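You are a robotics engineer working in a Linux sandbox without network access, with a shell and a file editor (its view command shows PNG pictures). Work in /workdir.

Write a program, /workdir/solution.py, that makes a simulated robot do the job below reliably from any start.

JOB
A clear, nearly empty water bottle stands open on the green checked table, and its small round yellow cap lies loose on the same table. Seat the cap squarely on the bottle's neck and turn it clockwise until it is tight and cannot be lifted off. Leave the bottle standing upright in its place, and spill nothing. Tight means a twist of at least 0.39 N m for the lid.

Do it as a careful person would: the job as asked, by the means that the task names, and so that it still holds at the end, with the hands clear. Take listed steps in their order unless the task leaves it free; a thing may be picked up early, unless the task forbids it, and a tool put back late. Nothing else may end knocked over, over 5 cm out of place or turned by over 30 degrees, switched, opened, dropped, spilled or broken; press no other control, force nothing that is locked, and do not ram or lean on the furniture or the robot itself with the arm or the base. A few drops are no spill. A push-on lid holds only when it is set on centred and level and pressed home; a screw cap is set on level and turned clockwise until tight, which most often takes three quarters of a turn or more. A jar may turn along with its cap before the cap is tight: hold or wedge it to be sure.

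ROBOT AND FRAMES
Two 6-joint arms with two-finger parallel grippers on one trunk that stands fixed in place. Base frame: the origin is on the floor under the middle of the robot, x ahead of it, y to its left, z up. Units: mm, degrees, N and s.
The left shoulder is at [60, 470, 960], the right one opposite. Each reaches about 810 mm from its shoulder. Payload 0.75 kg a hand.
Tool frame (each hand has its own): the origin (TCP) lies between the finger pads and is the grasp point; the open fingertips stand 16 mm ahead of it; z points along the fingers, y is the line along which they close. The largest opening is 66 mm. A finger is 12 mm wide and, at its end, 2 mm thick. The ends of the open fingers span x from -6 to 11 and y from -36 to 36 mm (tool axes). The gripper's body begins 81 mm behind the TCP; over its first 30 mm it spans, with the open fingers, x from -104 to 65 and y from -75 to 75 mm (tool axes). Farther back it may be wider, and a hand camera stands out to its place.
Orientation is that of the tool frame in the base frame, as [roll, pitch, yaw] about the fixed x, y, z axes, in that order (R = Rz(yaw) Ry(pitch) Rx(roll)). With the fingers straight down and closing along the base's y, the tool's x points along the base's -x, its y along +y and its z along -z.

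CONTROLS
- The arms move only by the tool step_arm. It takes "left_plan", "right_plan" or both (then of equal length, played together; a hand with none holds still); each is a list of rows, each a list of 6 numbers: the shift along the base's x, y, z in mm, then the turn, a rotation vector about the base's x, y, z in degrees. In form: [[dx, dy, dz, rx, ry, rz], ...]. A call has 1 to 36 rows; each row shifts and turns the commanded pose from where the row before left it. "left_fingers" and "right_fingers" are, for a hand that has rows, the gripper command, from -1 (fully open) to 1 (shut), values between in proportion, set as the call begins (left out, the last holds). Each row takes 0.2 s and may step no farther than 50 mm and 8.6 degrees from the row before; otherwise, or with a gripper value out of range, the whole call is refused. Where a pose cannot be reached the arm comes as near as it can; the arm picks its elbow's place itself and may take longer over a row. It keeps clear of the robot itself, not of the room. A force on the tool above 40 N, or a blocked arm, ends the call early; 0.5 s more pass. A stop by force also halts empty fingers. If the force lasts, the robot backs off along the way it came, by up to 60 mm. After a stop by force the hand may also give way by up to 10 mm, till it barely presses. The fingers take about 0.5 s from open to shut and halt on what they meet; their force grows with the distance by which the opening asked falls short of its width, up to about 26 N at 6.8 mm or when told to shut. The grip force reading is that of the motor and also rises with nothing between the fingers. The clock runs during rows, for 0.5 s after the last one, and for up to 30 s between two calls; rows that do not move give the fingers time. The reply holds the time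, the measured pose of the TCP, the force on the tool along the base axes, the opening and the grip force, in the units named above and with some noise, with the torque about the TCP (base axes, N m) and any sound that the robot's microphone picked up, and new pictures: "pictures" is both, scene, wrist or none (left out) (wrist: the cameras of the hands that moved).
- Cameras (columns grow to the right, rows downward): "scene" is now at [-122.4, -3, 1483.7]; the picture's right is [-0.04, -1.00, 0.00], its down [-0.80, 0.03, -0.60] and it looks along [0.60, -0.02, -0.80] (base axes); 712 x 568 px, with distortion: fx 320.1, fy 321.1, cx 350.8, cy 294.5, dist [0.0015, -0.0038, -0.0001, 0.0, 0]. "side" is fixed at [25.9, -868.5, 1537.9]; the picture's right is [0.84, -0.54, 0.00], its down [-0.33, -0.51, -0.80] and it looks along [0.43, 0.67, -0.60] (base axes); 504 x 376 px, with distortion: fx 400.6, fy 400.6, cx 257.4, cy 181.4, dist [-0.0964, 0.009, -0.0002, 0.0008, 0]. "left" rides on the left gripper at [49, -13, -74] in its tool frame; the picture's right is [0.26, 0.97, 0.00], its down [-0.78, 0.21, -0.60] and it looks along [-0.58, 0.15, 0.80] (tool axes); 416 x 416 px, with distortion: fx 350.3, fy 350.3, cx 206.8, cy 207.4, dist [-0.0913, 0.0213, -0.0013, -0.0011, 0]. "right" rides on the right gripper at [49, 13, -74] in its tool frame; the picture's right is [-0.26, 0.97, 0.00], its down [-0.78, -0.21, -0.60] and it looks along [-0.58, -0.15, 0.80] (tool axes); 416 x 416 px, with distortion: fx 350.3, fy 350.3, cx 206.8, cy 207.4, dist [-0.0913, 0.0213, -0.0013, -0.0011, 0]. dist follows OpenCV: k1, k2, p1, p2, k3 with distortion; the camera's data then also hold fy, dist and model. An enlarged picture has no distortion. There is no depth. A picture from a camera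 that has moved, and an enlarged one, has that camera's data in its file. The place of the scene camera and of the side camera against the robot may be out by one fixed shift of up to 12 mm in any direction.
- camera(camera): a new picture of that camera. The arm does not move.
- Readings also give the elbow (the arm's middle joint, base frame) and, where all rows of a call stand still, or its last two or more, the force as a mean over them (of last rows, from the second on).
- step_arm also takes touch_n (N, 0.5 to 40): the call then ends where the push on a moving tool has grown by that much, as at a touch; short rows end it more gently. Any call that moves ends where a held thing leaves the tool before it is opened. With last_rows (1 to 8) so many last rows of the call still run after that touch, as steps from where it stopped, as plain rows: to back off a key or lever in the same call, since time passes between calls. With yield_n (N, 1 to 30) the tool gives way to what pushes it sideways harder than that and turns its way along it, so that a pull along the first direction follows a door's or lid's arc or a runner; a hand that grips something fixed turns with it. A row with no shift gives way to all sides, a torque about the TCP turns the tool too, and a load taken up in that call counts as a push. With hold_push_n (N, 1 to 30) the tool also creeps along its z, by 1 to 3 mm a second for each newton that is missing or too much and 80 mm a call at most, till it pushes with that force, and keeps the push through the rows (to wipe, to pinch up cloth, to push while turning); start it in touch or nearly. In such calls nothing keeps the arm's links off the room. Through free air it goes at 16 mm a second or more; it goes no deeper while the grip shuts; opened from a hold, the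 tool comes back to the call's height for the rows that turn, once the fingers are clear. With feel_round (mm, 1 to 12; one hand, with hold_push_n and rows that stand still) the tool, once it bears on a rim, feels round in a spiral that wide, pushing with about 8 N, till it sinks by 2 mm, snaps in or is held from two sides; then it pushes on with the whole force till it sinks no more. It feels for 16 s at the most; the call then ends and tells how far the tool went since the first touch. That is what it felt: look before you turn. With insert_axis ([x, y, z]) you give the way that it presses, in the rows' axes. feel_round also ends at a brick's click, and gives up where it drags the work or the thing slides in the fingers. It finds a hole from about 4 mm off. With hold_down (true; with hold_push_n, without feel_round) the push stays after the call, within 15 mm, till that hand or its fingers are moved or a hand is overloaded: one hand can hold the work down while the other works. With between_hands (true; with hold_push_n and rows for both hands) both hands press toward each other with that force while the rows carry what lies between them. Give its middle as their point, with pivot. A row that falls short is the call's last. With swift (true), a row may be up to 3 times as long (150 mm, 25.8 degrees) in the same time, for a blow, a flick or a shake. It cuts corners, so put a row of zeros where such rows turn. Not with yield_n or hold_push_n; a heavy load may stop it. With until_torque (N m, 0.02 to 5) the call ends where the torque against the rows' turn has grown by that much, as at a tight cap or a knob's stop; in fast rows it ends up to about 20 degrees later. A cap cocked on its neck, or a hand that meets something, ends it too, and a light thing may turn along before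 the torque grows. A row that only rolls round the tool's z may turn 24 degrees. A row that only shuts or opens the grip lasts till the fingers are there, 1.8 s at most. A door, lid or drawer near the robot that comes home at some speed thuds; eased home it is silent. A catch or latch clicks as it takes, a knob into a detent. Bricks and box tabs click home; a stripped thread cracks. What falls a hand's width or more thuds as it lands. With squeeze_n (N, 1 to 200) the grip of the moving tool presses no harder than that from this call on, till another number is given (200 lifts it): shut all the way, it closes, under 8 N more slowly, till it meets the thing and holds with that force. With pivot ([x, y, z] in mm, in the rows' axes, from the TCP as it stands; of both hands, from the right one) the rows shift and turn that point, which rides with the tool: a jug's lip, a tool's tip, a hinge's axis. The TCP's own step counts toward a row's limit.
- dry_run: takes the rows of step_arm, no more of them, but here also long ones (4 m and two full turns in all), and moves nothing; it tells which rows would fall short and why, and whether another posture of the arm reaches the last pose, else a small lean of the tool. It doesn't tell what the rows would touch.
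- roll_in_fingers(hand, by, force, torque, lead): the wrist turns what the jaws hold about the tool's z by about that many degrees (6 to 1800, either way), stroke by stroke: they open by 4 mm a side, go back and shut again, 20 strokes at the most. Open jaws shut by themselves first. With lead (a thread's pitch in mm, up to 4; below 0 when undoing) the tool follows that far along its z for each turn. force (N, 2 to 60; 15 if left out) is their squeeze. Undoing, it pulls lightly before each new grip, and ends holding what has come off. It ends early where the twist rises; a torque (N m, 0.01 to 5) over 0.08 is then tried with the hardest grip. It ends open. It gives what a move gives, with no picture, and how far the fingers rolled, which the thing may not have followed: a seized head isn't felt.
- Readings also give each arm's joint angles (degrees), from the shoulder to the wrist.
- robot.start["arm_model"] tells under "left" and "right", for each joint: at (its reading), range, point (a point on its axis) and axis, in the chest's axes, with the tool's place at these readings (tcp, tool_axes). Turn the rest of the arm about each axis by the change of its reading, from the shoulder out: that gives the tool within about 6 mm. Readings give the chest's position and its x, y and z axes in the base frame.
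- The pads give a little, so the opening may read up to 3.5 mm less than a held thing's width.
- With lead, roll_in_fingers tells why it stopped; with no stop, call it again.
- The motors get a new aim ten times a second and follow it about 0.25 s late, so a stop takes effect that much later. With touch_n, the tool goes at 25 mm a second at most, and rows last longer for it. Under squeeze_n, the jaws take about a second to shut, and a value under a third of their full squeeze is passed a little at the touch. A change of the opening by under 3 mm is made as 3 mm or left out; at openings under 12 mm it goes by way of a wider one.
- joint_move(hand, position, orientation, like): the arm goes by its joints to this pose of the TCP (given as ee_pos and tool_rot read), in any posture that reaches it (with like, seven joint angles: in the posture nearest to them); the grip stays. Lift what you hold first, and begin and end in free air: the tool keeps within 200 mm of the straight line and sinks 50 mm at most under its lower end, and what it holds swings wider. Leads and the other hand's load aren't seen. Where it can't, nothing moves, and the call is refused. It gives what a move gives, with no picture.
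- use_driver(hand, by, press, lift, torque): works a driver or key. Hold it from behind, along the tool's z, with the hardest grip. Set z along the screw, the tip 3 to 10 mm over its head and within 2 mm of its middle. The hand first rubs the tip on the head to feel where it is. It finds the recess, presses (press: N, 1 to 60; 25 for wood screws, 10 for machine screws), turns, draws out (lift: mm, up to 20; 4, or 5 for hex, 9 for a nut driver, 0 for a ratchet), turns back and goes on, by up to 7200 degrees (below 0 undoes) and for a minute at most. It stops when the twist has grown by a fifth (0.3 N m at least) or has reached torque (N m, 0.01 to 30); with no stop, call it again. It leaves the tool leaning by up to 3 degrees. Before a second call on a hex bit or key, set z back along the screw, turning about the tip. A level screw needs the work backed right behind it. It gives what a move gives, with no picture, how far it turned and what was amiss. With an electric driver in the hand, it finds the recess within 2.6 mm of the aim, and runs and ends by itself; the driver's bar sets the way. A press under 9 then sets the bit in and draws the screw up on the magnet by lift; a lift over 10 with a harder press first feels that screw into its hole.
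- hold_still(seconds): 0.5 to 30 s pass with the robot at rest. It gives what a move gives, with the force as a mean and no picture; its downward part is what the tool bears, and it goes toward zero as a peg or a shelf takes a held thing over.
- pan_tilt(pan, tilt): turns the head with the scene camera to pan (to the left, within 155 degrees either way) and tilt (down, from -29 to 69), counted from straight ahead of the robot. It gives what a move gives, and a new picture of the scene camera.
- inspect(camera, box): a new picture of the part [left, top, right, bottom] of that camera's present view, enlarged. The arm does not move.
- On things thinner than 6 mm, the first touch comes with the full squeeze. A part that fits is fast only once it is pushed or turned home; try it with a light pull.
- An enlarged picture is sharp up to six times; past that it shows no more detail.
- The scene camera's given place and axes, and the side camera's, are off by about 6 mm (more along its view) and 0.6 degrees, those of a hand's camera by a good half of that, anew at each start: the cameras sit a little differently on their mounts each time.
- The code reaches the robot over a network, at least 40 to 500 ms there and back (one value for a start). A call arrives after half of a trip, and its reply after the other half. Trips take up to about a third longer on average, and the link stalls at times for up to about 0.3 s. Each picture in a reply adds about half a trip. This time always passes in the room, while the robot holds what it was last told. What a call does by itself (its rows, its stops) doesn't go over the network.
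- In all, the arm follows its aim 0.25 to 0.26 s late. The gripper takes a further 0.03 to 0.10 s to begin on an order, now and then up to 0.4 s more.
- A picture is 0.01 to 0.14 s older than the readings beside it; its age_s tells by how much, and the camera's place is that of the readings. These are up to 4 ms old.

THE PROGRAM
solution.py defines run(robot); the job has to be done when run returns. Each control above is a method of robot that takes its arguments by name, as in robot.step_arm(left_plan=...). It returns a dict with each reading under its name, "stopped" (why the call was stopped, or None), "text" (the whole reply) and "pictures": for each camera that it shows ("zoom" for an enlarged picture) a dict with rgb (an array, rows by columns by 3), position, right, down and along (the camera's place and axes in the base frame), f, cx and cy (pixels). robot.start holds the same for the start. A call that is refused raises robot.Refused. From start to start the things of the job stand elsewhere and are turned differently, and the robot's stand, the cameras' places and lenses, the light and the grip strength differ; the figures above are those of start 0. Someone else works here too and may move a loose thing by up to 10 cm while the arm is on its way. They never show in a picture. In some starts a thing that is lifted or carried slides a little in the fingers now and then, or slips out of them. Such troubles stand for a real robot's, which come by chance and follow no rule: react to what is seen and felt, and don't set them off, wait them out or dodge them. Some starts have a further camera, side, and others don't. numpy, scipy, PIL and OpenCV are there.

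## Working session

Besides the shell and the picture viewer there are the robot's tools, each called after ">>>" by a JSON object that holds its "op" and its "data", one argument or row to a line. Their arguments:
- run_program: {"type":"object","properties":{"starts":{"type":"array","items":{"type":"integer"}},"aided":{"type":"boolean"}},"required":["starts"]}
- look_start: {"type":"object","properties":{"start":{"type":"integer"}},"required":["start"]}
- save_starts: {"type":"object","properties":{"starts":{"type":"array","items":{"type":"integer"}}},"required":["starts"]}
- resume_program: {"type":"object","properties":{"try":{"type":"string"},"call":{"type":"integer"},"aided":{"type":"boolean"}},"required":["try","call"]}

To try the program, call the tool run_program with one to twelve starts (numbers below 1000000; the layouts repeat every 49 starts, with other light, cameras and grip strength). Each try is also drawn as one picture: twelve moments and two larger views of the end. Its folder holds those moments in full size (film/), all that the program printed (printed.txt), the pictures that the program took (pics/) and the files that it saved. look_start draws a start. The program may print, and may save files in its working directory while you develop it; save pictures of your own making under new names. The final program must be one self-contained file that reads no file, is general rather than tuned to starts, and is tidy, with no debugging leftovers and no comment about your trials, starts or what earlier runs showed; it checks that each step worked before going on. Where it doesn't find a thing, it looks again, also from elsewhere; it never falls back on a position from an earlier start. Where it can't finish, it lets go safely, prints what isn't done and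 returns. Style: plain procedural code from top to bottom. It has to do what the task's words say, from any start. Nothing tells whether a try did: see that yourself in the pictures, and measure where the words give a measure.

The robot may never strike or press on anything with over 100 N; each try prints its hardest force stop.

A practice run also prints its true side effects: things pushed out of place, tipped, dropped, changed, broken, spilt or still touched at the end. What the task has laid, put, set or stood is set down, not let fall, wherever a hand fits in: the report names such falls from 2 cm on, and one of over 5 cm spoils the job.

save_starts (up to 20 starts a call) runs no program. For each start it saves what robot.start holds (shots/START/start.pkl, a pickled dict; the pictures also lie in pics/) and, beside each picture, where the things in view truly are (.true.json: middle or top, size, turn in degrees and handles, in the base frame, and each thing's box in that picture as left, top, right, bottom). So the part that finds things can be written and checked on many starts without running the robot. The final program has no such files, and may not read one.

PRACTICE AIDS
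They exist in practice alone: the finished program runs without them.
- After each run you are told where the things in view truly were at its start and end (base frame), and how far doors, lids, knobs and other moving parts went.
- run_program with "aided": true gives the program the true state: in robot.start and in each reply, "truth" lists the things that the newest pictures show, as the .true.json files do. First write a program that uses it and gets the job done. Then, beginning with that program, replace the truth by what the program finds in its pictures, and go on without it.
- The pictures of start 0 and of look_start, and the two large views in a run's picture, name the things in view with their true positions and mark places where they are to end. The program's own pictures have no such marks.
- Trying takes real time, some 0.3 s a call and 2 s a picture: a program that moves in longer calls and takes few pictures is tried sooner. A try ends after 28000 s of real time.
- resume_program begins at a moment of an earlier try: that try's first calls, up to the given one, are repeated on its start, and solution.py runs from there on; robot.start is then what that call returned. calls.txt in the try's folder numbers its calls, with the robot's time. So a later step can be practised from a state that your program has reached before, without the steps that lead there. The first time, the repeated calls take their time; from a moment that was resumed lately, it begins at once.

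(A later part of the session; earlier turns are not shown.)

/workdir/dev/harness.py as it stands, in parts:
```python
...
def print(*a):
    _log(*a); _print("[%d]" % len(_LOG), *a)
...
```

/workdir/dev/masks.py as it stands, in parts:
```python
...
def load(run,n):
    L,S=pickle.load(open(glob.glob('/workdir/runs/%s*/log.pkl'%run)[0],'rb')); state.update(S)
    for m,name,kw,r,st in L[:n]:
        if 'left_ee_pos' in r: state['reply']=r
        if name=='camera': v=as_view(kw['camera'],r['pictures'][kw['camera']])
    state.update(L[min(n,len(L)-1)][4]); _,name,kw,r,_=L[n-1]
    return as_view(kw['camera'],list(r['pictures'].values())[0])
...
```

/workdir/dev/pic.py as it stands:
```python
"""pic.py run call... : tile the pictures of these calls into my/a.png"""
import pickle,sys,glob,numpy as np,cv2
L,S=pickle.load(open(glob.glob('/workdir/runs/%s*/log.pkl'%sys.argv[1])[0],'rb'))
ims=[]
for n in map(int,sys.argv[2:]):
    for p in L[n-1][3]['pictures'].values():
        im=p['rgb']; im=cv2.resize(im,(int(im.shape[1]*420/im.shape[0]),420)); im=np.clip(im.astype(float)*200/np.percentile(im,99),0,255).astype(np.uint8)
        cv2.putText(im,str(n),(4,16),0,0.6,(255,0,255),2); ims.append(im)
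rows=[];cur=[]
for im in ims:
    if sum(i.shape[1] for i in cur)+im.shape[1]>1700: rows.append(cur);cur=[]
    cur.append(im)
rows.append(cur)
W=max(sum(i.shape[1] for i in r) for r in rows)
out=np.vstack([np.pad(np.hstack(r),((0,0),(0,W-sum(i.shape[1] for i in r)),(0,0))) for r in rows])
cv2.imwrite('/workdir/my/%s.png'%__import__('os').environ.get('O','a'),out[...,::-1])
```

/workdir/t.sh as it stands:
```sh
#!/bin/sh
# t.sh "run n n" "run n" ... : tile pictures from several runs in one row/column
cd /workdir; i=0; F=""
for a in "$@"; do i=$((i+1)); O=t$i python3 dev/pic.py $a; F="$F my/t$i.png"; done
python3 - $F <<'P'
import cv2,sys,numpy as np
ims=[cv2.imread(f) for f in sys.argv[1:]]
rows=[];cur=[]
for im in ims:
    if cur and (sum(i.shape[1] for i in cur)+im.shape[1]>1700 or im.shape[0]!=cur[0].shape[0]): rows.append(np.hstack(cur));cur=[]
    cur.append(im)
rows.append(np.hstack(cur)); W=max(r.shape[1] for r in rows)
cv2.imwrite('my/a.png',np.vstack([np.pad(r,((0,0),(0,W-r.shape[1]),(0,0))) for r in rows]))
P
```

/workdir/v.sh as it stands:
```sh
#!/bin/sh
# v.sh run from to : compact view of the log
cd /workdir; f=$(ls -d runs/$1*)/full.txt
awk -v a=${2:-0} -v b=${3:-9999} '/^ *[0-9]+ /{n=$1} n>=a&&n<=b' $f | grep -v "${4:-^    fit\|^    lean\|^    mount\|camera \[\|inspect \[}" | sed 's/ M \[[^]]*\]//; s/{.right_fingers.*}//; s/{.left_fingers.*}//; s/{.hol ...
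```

>>> {"op": "run_program", "data": {
  "starts": [17,1,3,16,31,32,7,10,12,13,14,15],
  "aided": true
}}

```text
start 17: the program ran to its end; ended at 638 s after 428 calls; force stops 0; side effects: none; picture: runs/029_start17/film.png
truly, at the start (base frame, mm): water bottle middle [492.0, -184.0, 856.0], turned -54.0 degrees; lid middle [450.0, 100.0, 756.0], turned -90.0 degrees
truly, at the end (base frame, mm): water bottle middle [495.0, -181.0, 856.0], turned -58.0 degrees; lid middle [495.0, -181.0, 960.0], turned 44.0 degrees; notebook leaf middle [654.0, -371.0, 750.0], its own corners [[562.0, -307.0, 750.0], [562.0, -437.0, 750.0], [746.0, -436.0, 752.0], [746.0, -306.0, 752.0]], 100% lying open
truly, parts that move: pen button slides from 0 (shut) to 5 (open) mm: -0 at the start, -0 to -0 on the way, -0 at the end; printer power button slides from 0 (shut) to 2 (open) mm: -0 at the start, -0 to -0 on the way, -0 at the end; printer test button slides from 0 (shut) to 2 (open) mm: -0 at the start, -0 to -0 on the way, -0 at the end; printer feed button slides from 0 (shut) to 2 (open) mm: -0 at the start, -0 to -0 on the way, -0 at the end; printer lid turns from 0 (shut) to 112 (open) degrees: 0.3 at the start, 0.3 to 0.3 on the way, 0.3 at the end; lid release button slides from 0 (shut) to 3 (open) mm: -0 at the start, -0 to -0 on the way, -0 at the end; dispenser roller turns from 0 (shut) to 360 (open) degrees: 0 at the start, 0 to 0 on the way, 0 at the end; dispenser roller turns from 0 (shut) to 360 (open) degrees: 0 at the start, 0 to 0 on the way, 0 at the end
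[217] The cap is tight, with 0.60 N m.
[247] Carrying the bottle again: the bottle has slid in the fingers
[299] Carrying the bottle again: the bottle's neck is not between the fingers
[347] Carrying the bottle again: the bottle's neck is not between the fingers
[428] The capped bottle stands in its place.

start 1: the program ran to its end; ended at 430 s after 309 calls; force stops 0; side effects: none; picture: runs/029_start1/film.png
truly, at the start (base frame, mm): water bottle middle [396.0, 62.0, 856.0], turned 5.0 degrees; lid middle [450.0, 150.0, 756.0], turned -90.0 degrees; pen button middle [537.0, -67.0, 755.0], slid to -0.0 (shut 0.0, open 5.0); full paper roll middle [668.0, 183.0, 778.0], turned 60.0 degrees; ballpoint pen middle [604.0, -48.0, 755.0], turned -73.0 degrees
truly, at the end (base frame, mm): water bottle middle [396.0, 61.0, 856.0], turned -1.0 degrees; lid middle [396.0, 61.0, 960.0], turned 42.0 degrees; notebook leaf middle [654.0, -322.0, 750.0], its own corners [[561.0, -257.0, 750.0], [561.0, -387.0, 750.0], [746.0, -387.0, 752.0], [746.0, -257.0, 752.0]], 100% lying open
truly, parts that move: pen button slides from 0 (shut) to 5 (open) mm: -0 at the start, -0 to -0 on the way, -0 at the end; printer power button slides from 0 (shut) to 2 (open) mm: -0 at the start, -0 to -0 on the way, -0 at the end; printer test button slides from 0 (shut) to 2 (open) mm: -0 at the start, -0 to -0 on the way, -0 at the end; printer feed button slides from 0 (shut) to 2 (open) mm: -0 at the start, -0 to -0 on the way, -0 at the end; printer lid turns from 0 (shut) to 112 (open) degrees: 0.3 at the start, 0.3 to 0.3 on the way, 0.3 at the end; lid release button slides from 0 (shut) to 3 (open) mm: -0 at the start, -0 to -0 on the way,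 -0 at the end; dispenser roller turns from 0 (shut) to 360 (open) degrees: 0 at the start, 0 to 0 on the way, 0 at the end; dispenser roller turns from 0 (shut) to 360 (open) degrees: 0 at the start, 0 to 0 on the way, 0 at the end
[243] The cap is tight, with 0.56 N m.
[309] The capped bottle stands in its place.

start 3: the program ran to its end; ended at 411 s after 336 calls; force stops 0; side effects: none; picture: runs/029_start3/film.png
truly, at the start (base frame, mm): water bottle middle [519.0, 52.0, 856.0], turned 63.0 degrees; lid middle [500.0, 150.0, 756.0], turned -90.0 degrees; pen button middle [587.0, -67.0, 755.0], slid to -0.0 (shut 0.0, open 5.0)
truly, at the end (base frame, mm): water bottle middle [520.0, 52.0, 856.0], turned 58.0 degrees; lid middle [520.0, 52.0, 960.0], turned 38.0 degrees
truly, parts that move: pen button slides from 0 (shut) to 5 (open) mm: -0 at the start, -0 to -0 on the way, -0 at the end; printer power button slides from 0 (shut) to 2 (open) mm: -0 at the start, -0 to -0 on the way, -0 at the end; printer test button slides from 0 (shut) to 2 (open) mm: -0 at the start, -0 to -0 on the way, -0 at the end; printer feed button slides from 0 (shut) to 2 (open) mm: -0 at the start, -0 to -0 on the way, -0 at the end; printer lid turns from 0 (shut) to 112 (open) degrees: 0.3 at the start, 0.3 to 0.3 on the way, 0.3 at the end; lid release button slides from 0 (shut) to 3 (open) mm: -0 at the start, -0 to -0 on the way, -0 at the end; dispenser roller turns from 0 (shut) to 360 (open) degrees: 0 at the start, 0 to 0 on the way, 0 at the end; dispenser roller turns from 0 (shut) to 360 (open) degrees: 0 at the start, 0 to 0 on the way, 0 at the end
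[238] The cap is tight, with 0.55 N m.
[261] Carrying the bottle again: the bottle has slid in the fingers
[336] The capped bottle stands in its place.

start 16: the program ran to its end; ended at 459 s after 286 calls; force stops 0; side effects: none; picture: runs/029_start16/film.png
truly, at the start (base frame, mm): water bottle middle [475.0, -7.0, 856.0], turned -70.0 degrees; lid middle [450.0, 100.0, 756.0], turned -90.0 degrees; pen button middle [537.0, -117.0, 755.0], slid to -0.0 (shut 0.0, open 5.0); ballpoint pen middle [604.0, -98.0, 755.0], turned -73.0 degrees
truly, at the end (base frame, mm): water bottle middle [473.0, -7.0, 856.0], turned -70.0 degrees; lid middle [473.0, -7.0, 960.0], turned 51.0 degrees; notebook leaf middle [654.0, -372.0, 750.0], its own corners [[561.0, -307.0, 750.0], [561.0, -437.0, 750.0], [746.0, -437.0, 752.0], [746.0, -307.0, 752.0]], 100% lying open
truly, parts that move: pen button slides from 0 (shut) to 5 (open) mm: -0 at the start, -0 to -0 on the way, -0 at the end; printer power button slides from 0 (shut) to 2 (open) mm: -0 at the start, -0 to -0 on the way, -0 at the end; printer test button slides from 0 (shut) to 2 (open) mm: -0 at the start, -0 to -0 on the way, -0 at the end; printer feed button slides from 0 (shut) to 2 (open) mm: -0 at the start, -0 to -0 on the way, -0 at the end; printer lid turns from 0 (shut) to 112 (open) degrees: 0.3 at the start, 0.3 to 0.3 on the way, 0.3 at the end; lid release button slides from 0 (shut) to 3 (open) mm: -0 at the start, -0 to -0 on the way, -0 at the end; dispenser roller turns from 0 (shut) to 360 (open) degrees: 0 at the start, 0 to 0 on the way, 0 at the end; dispenser roller turns from 0 (shut) to 360 (open) degrees: 0 at the start, 0 to 0 on the way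, 0 at the end
[227] The cap is tight, with 0.59 N m.
[286] The capped bottle stands in its place.

start 31: the program ran to its end; ended at 350 s after 298 calls; force stops 0; side effects: none; picture: runs/029_start31/film.png
truly, at the start (base frame, mm): water bottle middle [385.0, 61.0, 856.0], turned -148.0 degrees; pen button middle [537.0, -67.0, 755.0], slid to -0.0 (shut 0.0, open 5.0); lid middle [450.0, 150.0, 756.0], turned -90.0 degrees; ballpoint pen middle [604.0, -48.0, 755.0], turned -73.0 degrees
truly, at the end (base frame, mm): water bottle middle [386.0, 60.0, 856.0], turned -150.0 degrees; lid middle [386.0, 60.0, 960.0], turned 43.0 degrees; notebook leaf middle [654.0, -321.0, 750.0], its own corners [[562.0, -257.0, 750.0], [562.0, -387.0, 750.0], [746.0, -386.0, 752.0], [746.0, -256.0, 752.0]], 100% lying open
truly, parts that move: pen button slides from 0 (shut) to 5 (open) mm: -0 at the start, -0 to -0 on the way, -0 at the end; printer power button slides from 0 (shut) to 2 (open) mm: -0 at the start, -0 to -0 on the way, -0 at the end; printer test button slides from 0 (shut) to 2 (open) mm: -0 at the start, -0 to -0 on the way, -0 at the end; printer feed button slides from 0 (shut) to 2 (open) mm: -0 at the start, -0 to -0 on the way, -0 at the end; printer lid turns from 0 (shut) to 112 (open) degrees: 0.3 at the start, 0.3 to 0.3 on the way, 0.3 at the end; lid release button slides from 0 (shut) to 3 (open) mm: -0 at the start, -0 to -0 on the way, -0 at the end; dispenser roller turns from 0 (shut) to 360 (open) degrees: 0 at the start, 0 to 0 on the way, 0 at the end; dispenser roller turns from 0 (shut) to 360 (open) degrees: 0 at the start, 0 to 0 on the way, 0 at the end
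[235] The cap is tight, with 0.56 N m.
[298] The capped bottle stands in its place.

start 32: the program ran to its end; ended at 309 s after 267 calls; force stops 0; side effects: none; picture: runs/029_start32/film.png
truly, at the start (base frame, mm): water bottle middle [508.0, -183.0, 856.0], turned -114.0 degrees; lid middle [450.0, 100.0, 756.0], turned -90.0 degrees; pen button middle [537.0, -117.0, 755.0], slid to -0.0 (shut 0.0, open 5.0)
truly, at the end (base frame, mm): water bottle middle [509.0, -181.0, 856.0], turned -117.0 degrees; lid middle [509.0, -181.0, 960.0], turned 52.0 degrees; notebook leaf middle [654.0, -371.0, 750.0], its own corners [[562.0, -307.0, 750.0], [562.0, -437.0, 750.0], [746.0, -436.0, 752.0], [746.0, -306.0, 752.0]], 100% lying open
truly, parts that move: pen button slides from 0 (shut) to 5 (open) mm: -0 at the start, -0 to -0 on the way, -0 at the end; printer lid turns from 0 (shut) to 112 (open) degrees: 0.3 at the start, 0.3 to 0.3 on the way, 0.3 at the end; lid release button slides from 0 (shut) to 3 (open) mm: -0 at the start, -0 to -0 on the way, -0 at the end; printer power button slides from 0 (shut) to 2 (open) mm: -0 at the start, -0 to -0 on the way, -0 at the end; printer test button slides from 0 (shut) to 2 (open) mm: -0 at the start, -0 to -0 on the way, -0 at the end; printer feed button slides from 0 (shut) to 2 (open) mm: -0 at the start, -0 to -0 on the way, -0 at the end; dispenser roller turns from 0 (shut) to 360 (open) degrees: 0 at the start, 0 to 0 on the way, 0 at the end; dispenser roller turns from 0 (shut) to 360 (open) degrees: 0 at the start, 0 to 0 on the way, 0 at the end
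[180] The cap is tight, with 0.57 N m.
[267] The capped bottle stands in its place.

start 7: the program ran to its end; ended at 347 s after 285 calls; force stops 0; side effects: none; picture: runs/029_start7/film.png
truly, at the start (base frame, mm): water bottle middle [437.0, -146.0, 856.0], turned -108.0 degrees; lid middle [450.0, 50.0, 756.0], turned -90.0 degrees
truly, at the end (base frame, mm): water bottle middle [440.0, -146.0, 856.0], turned -110.0 degrees; lid middle [440.0, -146.0, 960.0], turned 53.0 degrees; notebook leaf middle [654.0, -422.0, 750.0], its own corners [[561.0, -357.0, 750.0], [561.0, -487.0, 750.0], [746.0, -487.0, 752.0], [746.0, -357.0, 752.0]], 100% lying open; pen button middle [537.0, -167.0, 755.0], slid to -0.0 (shut 0.0, open 5.0); packing tape roll middle [627.0, 452.0, 776.0], turned -38.0 degrees
truly, parts that move: printer power button slides from 0 (shut) to 2 (open) mm: -0 at the start, -0 to -0 on the way, -0 at the end; pen button slides from 0 (shut) to 5 (open) mm: -0 at the start, -0 to -0 on the way, -0 at the end; printer lid turns from 0 (shut) to 112 (open) degrees: 0.3 at the start, 0.3 to 0.3 on the way, 0.3 at the end; lid release button slides from 0 (shut) to 3 (open) mm: -0 at the start, -0 to -0 on the way, -0 at the end; printer test button slides from 0 (shut) to 2 (open) mm: -0 at the start, -0 to -0 on the way, -0 at the end; printer feed button slides from 0 (shut) to 2 (open) mm: -0 at the start, -0 to -0 on the way, -0 at the end; dispenser roller turns from 0 (shut) to 360 (open) degrees: 0 at the start, 0 to 0 on the way, 0 at the end; dispenser roller turns from 0 (shut) to 360 (open) degrees: 0 at the start, 0 to 0 on the way, 0 at the end
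[211] The cap is tight, with 0.54 N m.
[285] The capped bottle stands in its place.

start 10: the program ran to its end; ended at 601 s after 458 calls; force stops 0; side effects: none; picture: runs/029_start10/film.png
truly, at the start (base frame, mm): water bottle middle [384.0, -37.0, 856.0], turned -166.0 degrees; lid middle [400.0, 150.0, 756.0], turned -90.0 degrees; pen button middle [487.0, -67.0, 755.0], slid to -0.0 (shut 0.0, open 5.0); ballpoint pen middle [554.0, -48.0, 755.0], turned -73.0 degrees; full paper roll middle [618.0, 183.0, 778.0], turned 60.0 degrees; printer feed button middle [648.0, 63.0, 796.0], slid to -0.0 (shut 0.0, open 2.0); printer test button middle [651.0, 45.0, 796.0], slid to -0.0 (shut 0.0, open 2.0)
truly, at the end (base frame, mm): water bottle middle [385.0, -30.0, 856.0], turned -172.0 degrees; lid middle [385.0, -30.0, 960.0], turned 58.0 degrees; notebook leaf middle [604.0, -322.0, 750.0], its own corners [[511.0, -257.0, 750.0], [511.0, -387.0, 750.0], [696.0, -387.0, 752.0], [696.0, -257.0, 752.0]], 100% lying open; packing tape roll middle [594.0, 421.0, 776.0], turned -34.0 degrees; packing tape roll middle [577.0, 552.0, 776.0], turned -38.0 degrees; tape dispenser middle [627.0, 404.0, 783.0], turned -34.0 degrees; tape dispenser middle [609.0, 533.0, 783.0], turned -38.0 degrees
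truly, parts that move: pen button slides from 0 (shut) to 5 (open) mm: -0 at the start, -0 to -0 on the way, -0 at the end; printer feed button slides from 0 (shut) to 2 (open) mm: -0 at the start, -0 to -0 on the way, -0 at the end; printer test button slides from 0 (shut) to 2 (open) mm: -0 at the start, -0 to -0 on the way, -0 at the end; printer power button slides from 0 (shut) to 2 (open) mm: -0 at the start, -0 to -0 on the way, -0 at the end; printer lid turns from 0 (shut) to 112 (open) degrees: 0.3 at the start, 0.3 to 0.3 on the way, 0.3 at the end; lid release button slides from 0 (shut) to 3 (open) mm: -0 at the start, -0 to -0 on the way, -0 at the end; dispenser roller turns from 0 (shut) to 360 (open) degrees: 0 at the start, 0 to 0 on the way, 0 at the end; dispenser roller turns from 0 (shut) to 360 (open) degrees: 0 at the start, 0 to 0 on the way, 0 at the end
[120] Carrying the bottle again: the bottle has slid in the fingers
[252] The cap is tight, with 0.58 N m.
[278] Carrying the bottle again: the bottle has slid in the fingers
[300] Taking the bottle again: the thing before the right hand is not where it was
[338] Carrying the bottle again: the bottle's neck is not between the fingers
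[360] Taking the bottle again: the thing before the right hand is not where it was
[377] Taking the bottle again: the thing before the right hand is not where it was
[458] The capped bottle stands in its place.

start 12: the program ran to its end; ended at 352 s after 288 calls; force stops 0; side effects: none; picture: runs/029_start12/film.png
truly, at the start (base frame, mm): water bottle middle [440.0, -99.0, 856.0], turned -165.0 degrees; lid middle [450.0, 150.0, 756.0], turned -90.0 degrees; ballpoint pen middle [604.0, -48.0, 755.0], turned -73.0 degrees
truly, at the end (base frame, mm): water bottle middle [438.0, -98.0, 856.0], turned -167.0 degrees; lid middle [438.0, -98.0, 960.0], turned 55.0 degrees; notebook leaf middle [654.0, -321.0, 750.0], its own corners [[562.0, -257.0, 750.0], [562.0, -387.0, 750.0], [746.0, -386.0, 752.0], [746.0, -256.0, 752.0]], 100% lying open
truly, parts that move: pen button slides from 0 (shut) to 5 (open) mm: -0 at the start, -0 to -0 on the way, -0 at the end; printer power button slides from 0 (shut) to 2 (open) mm: -0 at the start, -0 to -0 on the way, -0 at the end; printer test button slides from 0 (shut) to 2 (open) mm: -0 at the start, -0 to -0 on the way, -0 at the end; printer feed button slides from 0 (shut) to 2 (open) mm: -0 at the start, -0 to -0 on the way, -0 at the end; printer lid turns from 0 (shut) to 112 (open) degrees: 0.3 at the start, 0.3 to 0.3 on the way, 0.3 at the end; lid release button slides from 0 (shut) to 3 (open) mm: -0 at the start, -0 to -0 on the way, -0 at the end; dispenser roller turns from 0 (shut) to 360 (open) degrees: 0 at the start, 0 to 0 on the way, 0 at the end
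[13] Taking the bottle again: the bottle is not where the head saw it
[221] The cap is tight, with 0.56 N m.
[288] The capped bottle stands in its place.

start 13: the program ran to its end; ended at 429 s after 303 calls; force stops 0; side effects: none; picture: runs/029_start13/film.png
truly, at the start (base frame, mm): water bottle middle [447.0, -93.0, 856.0], turned -14.0 degrees; lid middle [450.0, 150.0, 756.0], turned -90.0 degrees
truly, at the end (base frame, mm): water bottle middle [449.0, -90.0, 856.0], turned -15.0 degrees; lid middle [449.0, -90.0, 960.0], turned 49.0 degrees; notebook leaf middle [654.0, -321.0, 750.0], its own corners [[562.0, -257.0, 750.0], [562.0, -387.0, 750.0], [746.0, -386.0, 752.0], [746.0, -256.0, 752.0]], 100% lying open
truly, parts that move: pen button slides from 0 (shut) to 5 (open) mm: -0 at the start, -0 to -0 on the way, -0 at the end; printer power button slides from 0 (shut) to 2 (open) mm: -0 at the start, -0 to -0 on the way, -0 at the end; printer lid turns from 0 (shut) to 112 (open) degrees: 0.3 at the start, 0.3 to 0.3 on the way, 0.3 at the end; lid release button slides from 0 (shut) to 3 (open) mm: -0 at the start, -0 to -0 on the way, -0 at the end; printer feed button slides from 0 (shut) to 2 (open) mm: -0 at the start, -0 to -0 on the way, -0 at the end; printer test button slides from 0 (shut) to 2 (open) mm: -0 at the start, -0 to -0 on the way, -0 at the end; dispenser roller turns from 0 (shut) to 360 (open) degrees: 0 at the start, 0 to 0 on the way, 0 at the end; dispenser roller turns from 0 (shut) to 360 (open) degrees: 0 at the start, 0 to 0 on the way, 0 at the end
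[13] Taking the bottle again: the bottle is not where the head saw it
[78] Carrying the bottle again: the bottle has slid in the fingers
[230] The cap is tight, with 0.57 N m.
[303] The capped bottle stands in its place.

start 14: the program ran to its end; ended at 460 s after 355 calls; force stops 0; side effects: none; picture: runs/029_start14/film.png
truly, at the start (base frame, mm): water bottle middle [386.0, 5.0, 856.0], turned 174.0 degrees; lid middle [450.0, 100.0, 756.0], turned -90.0 degrees; pen button middle [537.0, -117.0, 755.0], slid to -0.0 (shut 0.0, open 5.0); ballpoint pen middle [604.0, -98.0, 755.0], turned -73.0 degrees
truly, at the end (base frame, mm): water bottle middle [385.0, 5.0, 856.0], turned 167.0 degrees; lid middle [385.0, 5.0, 960.0], turned 58.0 degrees; notebook leaf middle [654.0, -371.0, 750.0], its own corners [[562.0, -307.0, 750.0], [562.0, -437.0, 750.0], [746.0, -436.0, 752.0], [746.0, -306.0, 752.0]], 100% lying open
truly, parts that move: pen button slides from 0 (shut) to 5 (open) mm: -0 at the start, -0 to -0 on the way, -0 at the end; printer power button slides from 0 (shut) to 2 (open) mm: -0 at the start, -0 to -0 on the way, -0 at the end; printer test button slides from 0 (shut) to 2 (open) mm: -0 at the start, -0 to -0 on the way, -0 at the end; printer feed button slides from 0 (shut) to 2 (open) mm: -0 at the start, -0 to -0 on the way, -0 at the end; lid release button slides from 0 (shut) to 3 (open) mm: -0 at the start, -0 to -0 on the way, -0 at the end; printer lid turns from 0 (shut) to 112 (open) degrees: 0.3 at the start, 0.3 to 0.3 on the way, 0.3 at the end; dispenser roller turns from 0 (shut) to 360 (open) degrees: 0 at the start, 0 to 0 on the way, 0 at the end; dispenser roller turns from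 0 (shut) to 360 (open) degrees: 0 at the start, 0 to 0 on the way, 0 at the end
[99] Carrying the bottle again: the bottle has slid in the fingers
[138] Carrying the bottle again: the bottle has slid in the fingers
[292] The cap is tight, with 0.57 N m.
[355] The capped bottle stands in its place.

start 15: the program ran to its end; ended at 424 s after 286 calls; force stops 0; side effects: none; picture: runs/029_start15/film.png
truly, at the start (base frame, mm): water bottle middle [431.0, -91.0, 856.0], turned -71.0 degrees; lid middle [450.0, 150.0, 756.0], turned -90.0 degrees; ballpoint pen middle [604.0, -48.0, 755.0], turned -73.0 degrees
truly, at the end (base frame, mm): water bottle middle [432.0, -89.0, 856.0], turned -73.0 degrees; lid middle [432.0, -89.0, 960.0], turned 52.0 degrees; notebook leaf middle [654.0, -321.0, 750.0], its own corners [[562.0, -257.0, 750.0], [562.0, -387.0, 750.0], [746.0, -386.0, 752.0], [746.0, -256.0, 752.0]], 100% lying open
truly, parts that move: pen button slides from 0 (shut) to 5 (open) mm: -0 at the start, -0 to -0 on the way, -0 at the end; printer lid turns from 0 (shut) to 112 (open) degrees: 0.3 at the start, 0.3 to 0.3 on the way, 0.3 at the end; lid release button slides from 0 (shut) to 3 (open) mm: -0 at the start, -0 to -0 on the way, -0 at the end; printer power button slides from 0 (shut) to 2 (open) mm: -0 at the start, -0 to -0 on the way, -0 at the end; printer test button slides from 0 (shut) to 2 (open) mm: -0 at the start, -0 to -0 on the way, -0 at the end; printer feed button slides from 0 (shut) to 2 (open) mm: -0 at the start, -0 to -0 on the way, -0 at the end; dispenser roller turns from 0 (shut) to 360 (open) degrees: 0 at the start, 0 to 0 on the way, 0 at the end; dispenser roller turns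 from 0 (shut) to 360 (open) degrees: 0 at the start, 0 to 0 on the way, 0 at the end
[215] The cap is tight, with 0.54 N m.
[286] The capped bottle stands in its place.
```

```bash
cd /workdir; python3 dev/sum.py 029 | cut -c1-420; cat > dev/carry.py <<'E'
import pickle,sys,glob,re,numpy as np
for a in sys.argv[1:]:
    run,lo,hi=a.split(); lo,hi=int(lo),int(hi)
    L,S=pickle.load(open(glob.glob('/workdir/runs/%s/log.pkl'%run)[0],'rb')); s=''
    for n,name,kw,r,st in L:
        if lo<=n<=hi and 'right_plan' in kw:
            b=[t for t in r['truth'] if t['name']=='water bottle']
            if b: b=b[0]; s+=' %d:o%.1f z%d d%.0f t%d'%(n,r['right_opening'],b['centre'][2]-856,r['right_ee_pos'][2]-b['centre'][2],b['tilt'])
    print(run,s)
E
python3 dev/carry.py "029_start17 230 252" "029_start17 278 304" "029_start17 326 352" "029_start3 250 266" "029_start10 100 125" "029_start10 264 283" "029_start10 320 343" "029_start13 62 83" "029_start14 85 104" "029_start14 124 143"
```

```text
029_start1 grip [29.6, 29.6] skew [-8.  5.] tilt 2 lift 34.0  
    (-3.2,3.1,32,t2,s0.9) (-4.0,3.5,27,t-1,s0.9) (-1.9,0.9,25,t-1,s0.9) (-1.0,1.4,24,t-1,s0.9) (-1.1,1.7,26,t-1,s0.8) (0.2,1.2,26,t-1,s0.9) S1.9 T56 T111 T165 T220 T258 -.01 .35 .48 .5 .54 .54 .48 .58 P0.4
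029_start10 grip [33.7, 33.6] skew [-5.  1.] tilt 13 lift 34.0  
    (-2.6,1.3,32,t0,s0.5) (-2.5,2.3,28,t0,s0.7) (-0.8,1.3,25,t0,s0.8) S2.4 S-0.3 T55 T110 T164 T219 T256 -.01 .34 .37 .4 .45 .5 .55 .6 P0.3
029_start12 grip [33.7, 33.8] skew [ 21. -12.] tilt 2 lift 31.0  
    (-3.7,4.6,34,t-3,s0.4) (-3.3,2.5,29,t-0,s0.5) (-3.2,2.2,25,t-1,s0.7) (-1.7,0.8,24,t-1,s0.7) (-1.1,3.5,26,t-4,s0.4) (-0.6,0.8,20,t-1,s0.8) (-2.1,2.9,28,t-16,s0.3) (-0.2,0.7,18,t-1,s0.8) (-0.2,1.3,25,t-1,s0.5) S0.8 T56 T111 T165 T220 T255 .09 .43 .5 .63 P-0.1
029_start13 grip [33.7, 33.5] skew [-2. -0.] tilt 2 lift 34.0  
    (0.1,2.5,30,t2,s0.7) (-0.4,1.9,25,t2,s0.7) (1.1,3.0,23,t2,s0.8) (-1.3,-0.3,27,t2,s0.7) (-0.3,0.9,26,t2,s0.7) S0.1 T55 T109 T164 T220 T255 .04 .46 .55 .6 P-0.1
029_start14 grip [31.7, 31.6] skew [7. 5.] tilt 2 lift 32.0  
    (-9.5,0.8,35,t-7,s0.4) (-3.8,3.2,27,t1,s0.8) (-0.1,1.6,26,t1,s0.9) (-0.6,1.2,26,t1,s0.8) S2.0 S0.0 T55 T110 T165 T221 T255 .15 .42 .47 .54 .6 P-0.2
029_start15 grip [33.7, 33.6] skew [-18.   7.] tilt 2 lift 31.0  
    (-7.5,4.2,37,t-17,s0.3) (-8.1,3.8,31,t-14,s0.3) (-5.1,3.0,25,t0,s0.7) (-2.4,0.3,24,t0,s0.7) (-1.1,1.8,24,t-0,s0.7) (-1.1,1.1,23,t0,s0.7) (-0.3,4.0,28,t-2,s0.3) (0.2,2.1,22,t-0,s0.7) (-1.4,3.2,27,t-4,s0.3) (-1.3,0.6,21,t-0,s0.7) (0.1,1.8,24,t0,s0.7) (-1.3,2.2,24,t0,s0.7) (-0.4,0.3,24,t0,s0.7) S0.1 T55 T110 T165 T221 T255 .14 .43 .5 .59 P-0.2
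029_start16 grip [33.5, 33.7] skew [-6.  3.] tilt 2 lift 34.0  
    (-0.5,2.6,30,t1,s0.7) (0.3,3.3,26,t0,s0.7) (-1.3,1.6,26,t1,s0.7) (0.1,0.3,24,t0,s0.8) (-0.3,0.7,24,t2,s0.8) S-0.5 T55 T110 T164 T219 T254 .18 .48 .51 .52 .52 .56 .63 P0.0
029_start17 grip [32.0, 31.6] skew [ 3. -2.] tilt 8 lift 30.0  
    (-1.8,2.3,30,t1,s0.7) (-1.0,2.6,25,t1,s0.7) (-1.3,2.3,25,t1,s0.7) (-1.1,1.3,24,t1,s0.7) (-0.8,0.2,26,t1,s0.7) (-0.6,0.9,25,t1,s0.7) S1.0 T55 T110 T165 T219 T255 -.05 .44 .44 .38 .38 .42 T259 -.18 .37 .53 .56 .64 P0.0
029_start3 grip [33.7, 33.5] skew [-26.  -4.] tilt 3 lift 36.0  
    (-3.9,3.7,30,t0,s1.0) (-3.5,3.2,24,t0,s1.0) (-1.5,2.0,25,t-0,s0.9) (-0.6,1.7,26,t-0,s0.9) (-0.5,1.6,25,t-0,s0.9) S1.8 T55 T110 T165 T221 T264 .17 .46 .44 .46 .39 .48 .47 .53 .57 P0.2
029_start31 grip [27.8, 27.7] skew [-35.  10.] tilt 3 lift 34.0  
    (-3.0,3.2,32,t1,s0.7) (-2.9,2.5,27,t0,s0.8) (-2.1,0.8,24,t0,s0.9) (-0.3,2.4,24,t0,s0.9) (0.0,1.0,26,t0,s0.8) S1.6 T55 T110 T165 T221 T261 -.01 .39 .51 .44 .51 .52 .52 .6 P-0.6
029_start32 grip [30.7, 30.5] skew [0. 4.] tilt 5 lift 31.0  
    (-2.5,3.5,29,t1,s0.9) (-0.8,3.0,26,t1,s0.9) (-1.1,1.1,26,t1,s0.9) (-0.6,1.4,24,t1,s0.9) S1.6 T55 T110 T165 T220 T256 -.01 .43 .54 .6 P1.6
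029_start7 grip [30.7, 30.8] skew [-14.   5.] tilt 2 lift 32.0  
    (-5.3,1.4,35,t-0,s0.8) (-5.0,1.5,30,t-1,s1.0) (-5.6,1.8,27,t-1,s1.0) (-1.4,0.9,25,t-1,s1.0) (-1.1,-0.3,24,t-1,s1.0) (-0.2,1.9,26,t-1,s1.0) (-0.8,0.6,25,t-1,s1.0) S1.0 T56 T111 T165 T220 T258 -.19 .4 .5 .58 P0.1
029_start17  231:o66.0 z0 d86 t0 232:o66.0 z0 d82 t0 233:o66.0 z0 d76 t0 234:o66.0 z0 d72 t0 235:o66.0 z0 d72 t0 238:o66.0 z0 d75 t0 239:o66.0 z0 d76 t0 240:o66.0 z0 d76 t0 243:o66.0 z0 d77 t0 244:o40.0 z0 d77 t0 245:o31.7 z1 d76 t0 246:o31.7 z1 d76 t0 247:o26.8 z2 d90 t5 248:o26.8 z2 d90 t5 249:o26.9 z2 d90 t6 250:o26.8 z2 d90 t6 251:o26.8 z2 d90 t6 252:o65.9 z2 d90 t7
029_start17  280:o65.8 z0 d78 t0 283:o65.8 z0 d79 t0 284:o39.8 z0 d79 t0 285:o30.6 z1 d78 t0 286:o30.6 z1 d78 t1 287:o30.6 z16 d78 t0 290:o30.6 z25 d78 t0 293:o30.2 z1 d109 t3 294:o30.2 z5 d108 t3 295:o30.2 z2 d108 t3 296:o30.2 z2 d108 t3 297:o30.2 z2 d108 t3 300:o30.2 z2 d108 t3 301:o30.2 z1 d108 t3 302:o30.2 z1 d108 t3 303:o30.2 z1 d108 t3 304:o66.0 z1 d108 t0
029_start17  326:o66.0 z0 d72 t0 327:o66.0 z0 d72 t0 328:o66.0 z0 d72 t0 329:o66.0 z0 d72 t0 330:o66.0 z0 d74 t0 333:o66.0 z0 d80 t0 334:o66.0 z0 d78 t0 335:o66.0 z0 d79 t0 338:o66.0 z0 d81 t0 339:o40.0 z0 d81 t0 340:o28.9 z1 d80 t0 341:o28.9 z1 d80 t0 342:o28.9 z16 d81 t1 345:o28.3 z13 d93 t7 348:o28.3 z16 d92 t8 349:o28.3 z16 d93 t7 350:o28.3 z13 d93 t7 351:o28.3 z11 d93 t7 352:o66.0 z3 d103 t8
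029_start3  252:o65.9 z0 d73 t0 253:o65.9 z0 d75 t0 254:o65.9 z0 d70 t0 257:o65.9 z0 d68 t0 258:o40.0 z0 d69 t0 259:o32.4 z1 d68 t1 260:o32.4 z1 d68 t1 261:o27.5 z1 d83 t0 262:o27.5 z2 d84 t1 263:o27.5 z1 d84 t1 264:o27.5 z1 d84 t1 265:o27.5 z1 d84 t1 266:o65.6 z0 d83 t0
029_start10  101:o28.7 z12 d83 t1 102:o28.7 z20 d84 t0 105:o28.7 z26 d83 t1 108:o28.7 z22 d84 t1 111:o28.7 z20 d85 t1 114:o28.7 z19 d84 t1 117:o28.7 z19 d85 t0 120:o24.8 z9 d93 t1 121:o24.8 z2 d92 t1 122:o24.8 z1 d92 t1 123:o24.8 z1 d92 t1 124:o24.5 z1 d92 t1 125:o65.8 z0 d91 t0
029_start10  266:o65.5 z0 d85 t0 267:o65.5 z0 d86 t0 268:o65.5 z0 d80 t0 269:o65.5 z0 d79 t0 270:o65.5 z0 d83 t0 273:o65.5 z0 d83 t0 274:o39.5 z0 d84 t0 275:o29.7 z1 d83 t0 276:o29.7 z1 d83 t0 277:o25.5 z1 d93 t1 278:o25.5 z8 d93 t1 279:o25.5 z11 d93 t1 280:o25.5 z13 d93 t1 281:o25.5 z8 d93 t1 282:o25.5 z7 d93 t1 283:o65.5 z3 d98 t13
029_start10  321:o65.5 z0 d77 t0 322:o65.5 z0 d76 t0 323:o65.5 z0 d75 t0 324:o65.5 z0 d76 t0 325:o65.5 z0 d80 t0 328:o65.5 z0 d86 t0 329:o65.5 z0 d82 t0 332:o65.5 z0 d82 t0 333:o40.2 z0 d83 t0 334:o30.4 z1 d82 t0 335:o30.4 z1 d82 t0 336:o27.6 z3 d98 t6 339:o27.6 z4 d98 t5 340:o27.6 z4 d99 t5 341:o27.6 z2 d99 t5 342:o27.6 z2 d99 t5 343:o66.1 z0 d99 t0
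029_start13  78:o22.4 z1 d93 t1 79:o22.4 z1 d93 t1 80:o22.4 z1 d93 t1 81:o22.4 z1 d92 t1 82:o22.4 z1 d92 t1 83:o66.0 z0 d94 t0
029_start14  99:o25.9 z1 d95 t2 100:o25.9 z1 d95 t2 101:o25.9 z1 d95 t2 102:o25.9 z1 d94 t2 103:o25.9 z1 d95 t2 104:o66.0 z0 d90 t0
029_start14  124:o66.0 z0 d80 t0 125:o66.0 z0 d80 t0 126:o66.0 z0 d79 t0 127:o66.0 z0 d80 t0 128:o66.0 z0 d81 t0 131:o66.0 z0 d81 t0 132:o39.8 z0 d81 t0 133:o31.7 z1 d80 t0 134:o31.7 z1 d80 t0 135:o30.7 z16 d83 t0 138:o21.1 z1 d104 t1 139:o21.1 z1 d104 t0 140:o21.1 z1 d104 t0 141:o21.1 z1 d104 t0 142:o21.1 z1 d104 t0 143:o66.0 z0 d101 t0
```

```bash
cd /workdir && ./v.sh 029_start10 275 286 | cut -c1-130;  ./v.sh 029_start17 341 355 | cut -c1-130; ./v.sh 029_start10 296 300 "^    mount" | cut -c1-130; ./v.sh 029_start10 358 360 "^    mount" | cut -c1-130;  ./v.sh 029_start10 375 377 "^    mount" | cut -c1-130; ./v.sh 029_start12 11 13 "^    mount" | cut -c1-130; ./v.sh 029_start13 11 13 "^    mount" | cut -c1-130; ./t.sh "029_start10 300 360 377" "029_start12 13" "029_start13 13"
```

```text
275 360.3 R [422.0,138.9,940.4] q7 26.4 F [-1.5,-1.9,0.4] op 29.7/32.9 | bottle [417,142,857] y179 t0 | lid [417,142,960] y48 t0
276 362.2 R [422.0,138.7,940.3] q7 26.3 F [4.6,5.2,0.0] op 29.7/32.7 | bottle [417,142,857] y179 t0 | lid [417,141,960] y48 t0
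277 363.7 R [421.5,138.4,950.4] q7 28.8 F [11.7,17.0,-11.1] op 25.5/32.9 | bottle [417,143,857] y178 t1 | lid [417,145,961] y48 t1
278 365.0 R [421.4,138.5,957.4] q7 28.9 F [2.5,2.8,-9.7] op 25.5/33.1 | bottle [418,143,864] y178 t1 | lid [417,145,968] y48 t1
Carrying the bottle again: the bottle has slid in the fingers
279 366.3 R [420.9,138.6,960.0] q7 27.9 F [-4.3,-5.5,0.6] op 25.5/32.9 | bottle [419,144,867] y178 t1 | lid [417,145,971] y48 t1
280 367.8 R [421.2,138.5,961.8] q7 27.5 F [-4.9,-6.9,4.0] op 25.5/33.1 | bottle [419,145,869] y178 t1 | lid [417,145,972] y48 t1
281 369.3 R [421.1,138.4,957.2] q7 27.1 F [-9.8,-12.9,6.2] op 25.5/33.3 | bottle [419,145,864] y178 t1 | lid [417,145,968] y48 t1
282 370.6 R [421.2,138.9,956.4] q7 27.4 F [-2.8,-3.8,-2.0] op 25.5/33.0 | bottle [419,145,863] y179 t1 | lid [417,145,967] y48 t1
283 372.5 R [421.5,138.8,956.5] q7 27.6 F [-3.2,-3.4,-0.8] op 65.5/0.1 | bottle [380,159,859] y-179 t13 | lid [402,150,960] y51 t1
284 374.2 R [421.6,138.8,956.9] q7 27.6 F [-1.9,-2.0,-1.4] op 65.5/0.1 | bottle [380,159,859] y-179 t13 | lid [402,150,960] y51 t1
285 376.7 R [398.8,51.7,960.2] q7 21.9 F [10.1,14.9,-8.9] op 65.5/0.0 | bottle [357,168,856] y-180 t0 | lid [357,168,960] y50 t0
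286 378.6 R [401.4,53.2,1087.7] q7 37.5 F [0.7,-0.4,-10.2] op 65.5/0.1 | bottle [357,168,856] y-180 t0 | lid [357,168,960] y50 t0
341 517.9 R [481.3,59.5,937.3] q7 32.1 F [3.3,3.3,-0.5] op 28.9/31.1 | bottle [477,64,857] y-62 t0 | lid [476,64,960] y40 t0
342 519.7 R [482.3,58.9,953.1] q7 35.1 F [14.5,12.3,-11.7] op 28.9/31.1 | bottle [478,62,872] y-62 t1 | lid [477,64,976] y40 t1
345 522.8 R [482.8,22.6,961.6] q7 33.2 F [14.0,12.7,-11.0] op 28.3/31.3 | bottle [468,34,869] y-64 t7 | lid [479,26,972] y38 t8
Carrying the bottle again: the bottle's neck is not between the fingers
348 525.5 R [484.2,21.1,964.5] q7 32.4 F [6.4,6.1,-1.3] op 28.3/30.4 | bottle [469,34,872] y-64 t8 | lid [480,25,975] y38 t8
349 527.1 R [484.7,20.8,965.0] q7 31.7 F [3.0,2.0,2.6] op 28.3/30.8 | bottle [471,34,872] y-64 t7 | lid [480,24,975] y38 t7
350 528.8 R [484.3,20.7,962.1] q7 31.3 F [-3.7,-1.4,4.1] op 28.3/30.7 | bottle [470,34,869] y-64 t7 | lid [479,24,972] y38 t7
351 530.1 R [484.5,20.6,960.1] q7 31.9 F [-6.7,-7.0,-1.5] op 28.3/30.9 | bottle [470,33,867] y-64 t7 | lid [480,24,970] y38 t8
352 532.3 R [483.9,21.7,961.6] q7 32.3 F [-7.5,-4.8,0.8] op 66.0/0.1 | bottle [451,40,859] y-60 t8 | lid [464,35,961] y43 t8
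353 534.1 R [484.1,21.8,962.1] q7 32.3 F [-7.0,-4.9,1.0] op 66.0/0.0 | bottle [451,41,859] y-60 t8 | lid [465,35,961] y43 t8
354 536.6 R [460.1,-66.9,963.9] q7 28.3 F [11.4,9.0,-9.7] op 66.0/0.1 | bottle [436,46,856] y-58 t0 | lid [436,46,960] y44 t0
355 538.6 R [464.0,-63.4,1083.6] q7 46.1 F [1.8,0.1,-8.6] op 66.0/0.0 | bottle [436,46,856] y-58 t0 | lid [436,46,960] y44 t0
296 inspect ['right',[151,106,328,283]]
 fit capped 8576 0.97 [363. 173.1 951.9] 1.0
297 inspect ['right',[192,135,263,205]]
 fit capped 54739 0.97 [363.2 173. 951.8] 1.0
298 396.6 R [341.9,91.2,930.0] q7 14.6 F [-6.9,-12.6,7.5] op 65.5/0.0 | bottle [357,168,856] y-180 t0 | lid [357,168,960] y50 t0
299 camera ['right']
 lean right [0.8 0.8 0.8 0.8 0.8] [-2.7 -1.1 0.9] [ 2.7 0.6 -6.1] 2942
300 inspect ['right',[117,0,280,162]]
 fit capped 18383 0.87 [363.5 171.5 956.1] 0.53
Taking the bottle again: the thing before the right hand is not where it was
358 478.7 R [319.7,89.3,929.5] q7 11.6 F [-6.3,-10.8,7.9] op 66.1/0.0 | bottle [335,165,856] y-180 t0 | lid [335,165,960] y50 t0
359 camera ['right']
 lean right [0.8 0.8 0.8 0.8 0.8] [-2.6 -1. 1. ] [ 3.1 0.2 -6.6] 2809
360 inspect ['right',[119,0,283,164]]
 fit capped 16577 0.86 [342.3 167.7 956.5] 0.5
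Taking the bottle again: the thing before the right hand is not where it was
375 503.7 R [320.9,89.4,930.4] q7 10.8 F [-5.5,-13.1,5.0] op 66.1/0.1 | bottle [335,165,856] y-180 t0 | lid [335,165,960] y50 t0
376 camera ['right']
 lean right [0.8 0.8 0.8 0.8 0.8] [-2.6 -1. 1.1] [ 3. 0.6 -6.4] 2837
377 inspect ['right',[115,0,279,164]]
 fit capped 18338 0.87 [342.3 167.8 956.4] 0.53
Taking the bottle again: the thing before the right hand is not where it was
 11 18.3 R [415.6,-245.5,1050.2] q7 47.0 F [3.5,1.5,7.2] op 66.0/0.0 | bottle [440,-99,856] y-165 t0
 12 camera ['right']
 lean right [0.8 0.8 0.8 0.8 0.8] [-4.6 -2.9 2.7] [-14. 63.5 -5.1] 3004
 13 inspect ['right',[150,90,329,269]]
 fit ring 2428 0.4 [ 440. -160.2 996.8] 0.15
Taking the bottle again: the bottle is not where the head saw it
 11 20.2 R [415.5,-239.7,1049.6] q7 44.5 F [2.0,-1.4,6.6] op 66.0/0.1 | bottle [447,-93,856] y-14 t0
 12 camera ['right']
 lean right [0.9 0.9 0.8 0.9 0.9] [-1.5 -1.8 0.7] [1.7 1.4 1.9] 3227
 13 inspect ['right',[151,106,330,285]]
 fit ring 2644 0.42 [ 428.2 -175.2 1009.9] 0.38
Taking the bottle again: the bottle is not where the head saw it
```

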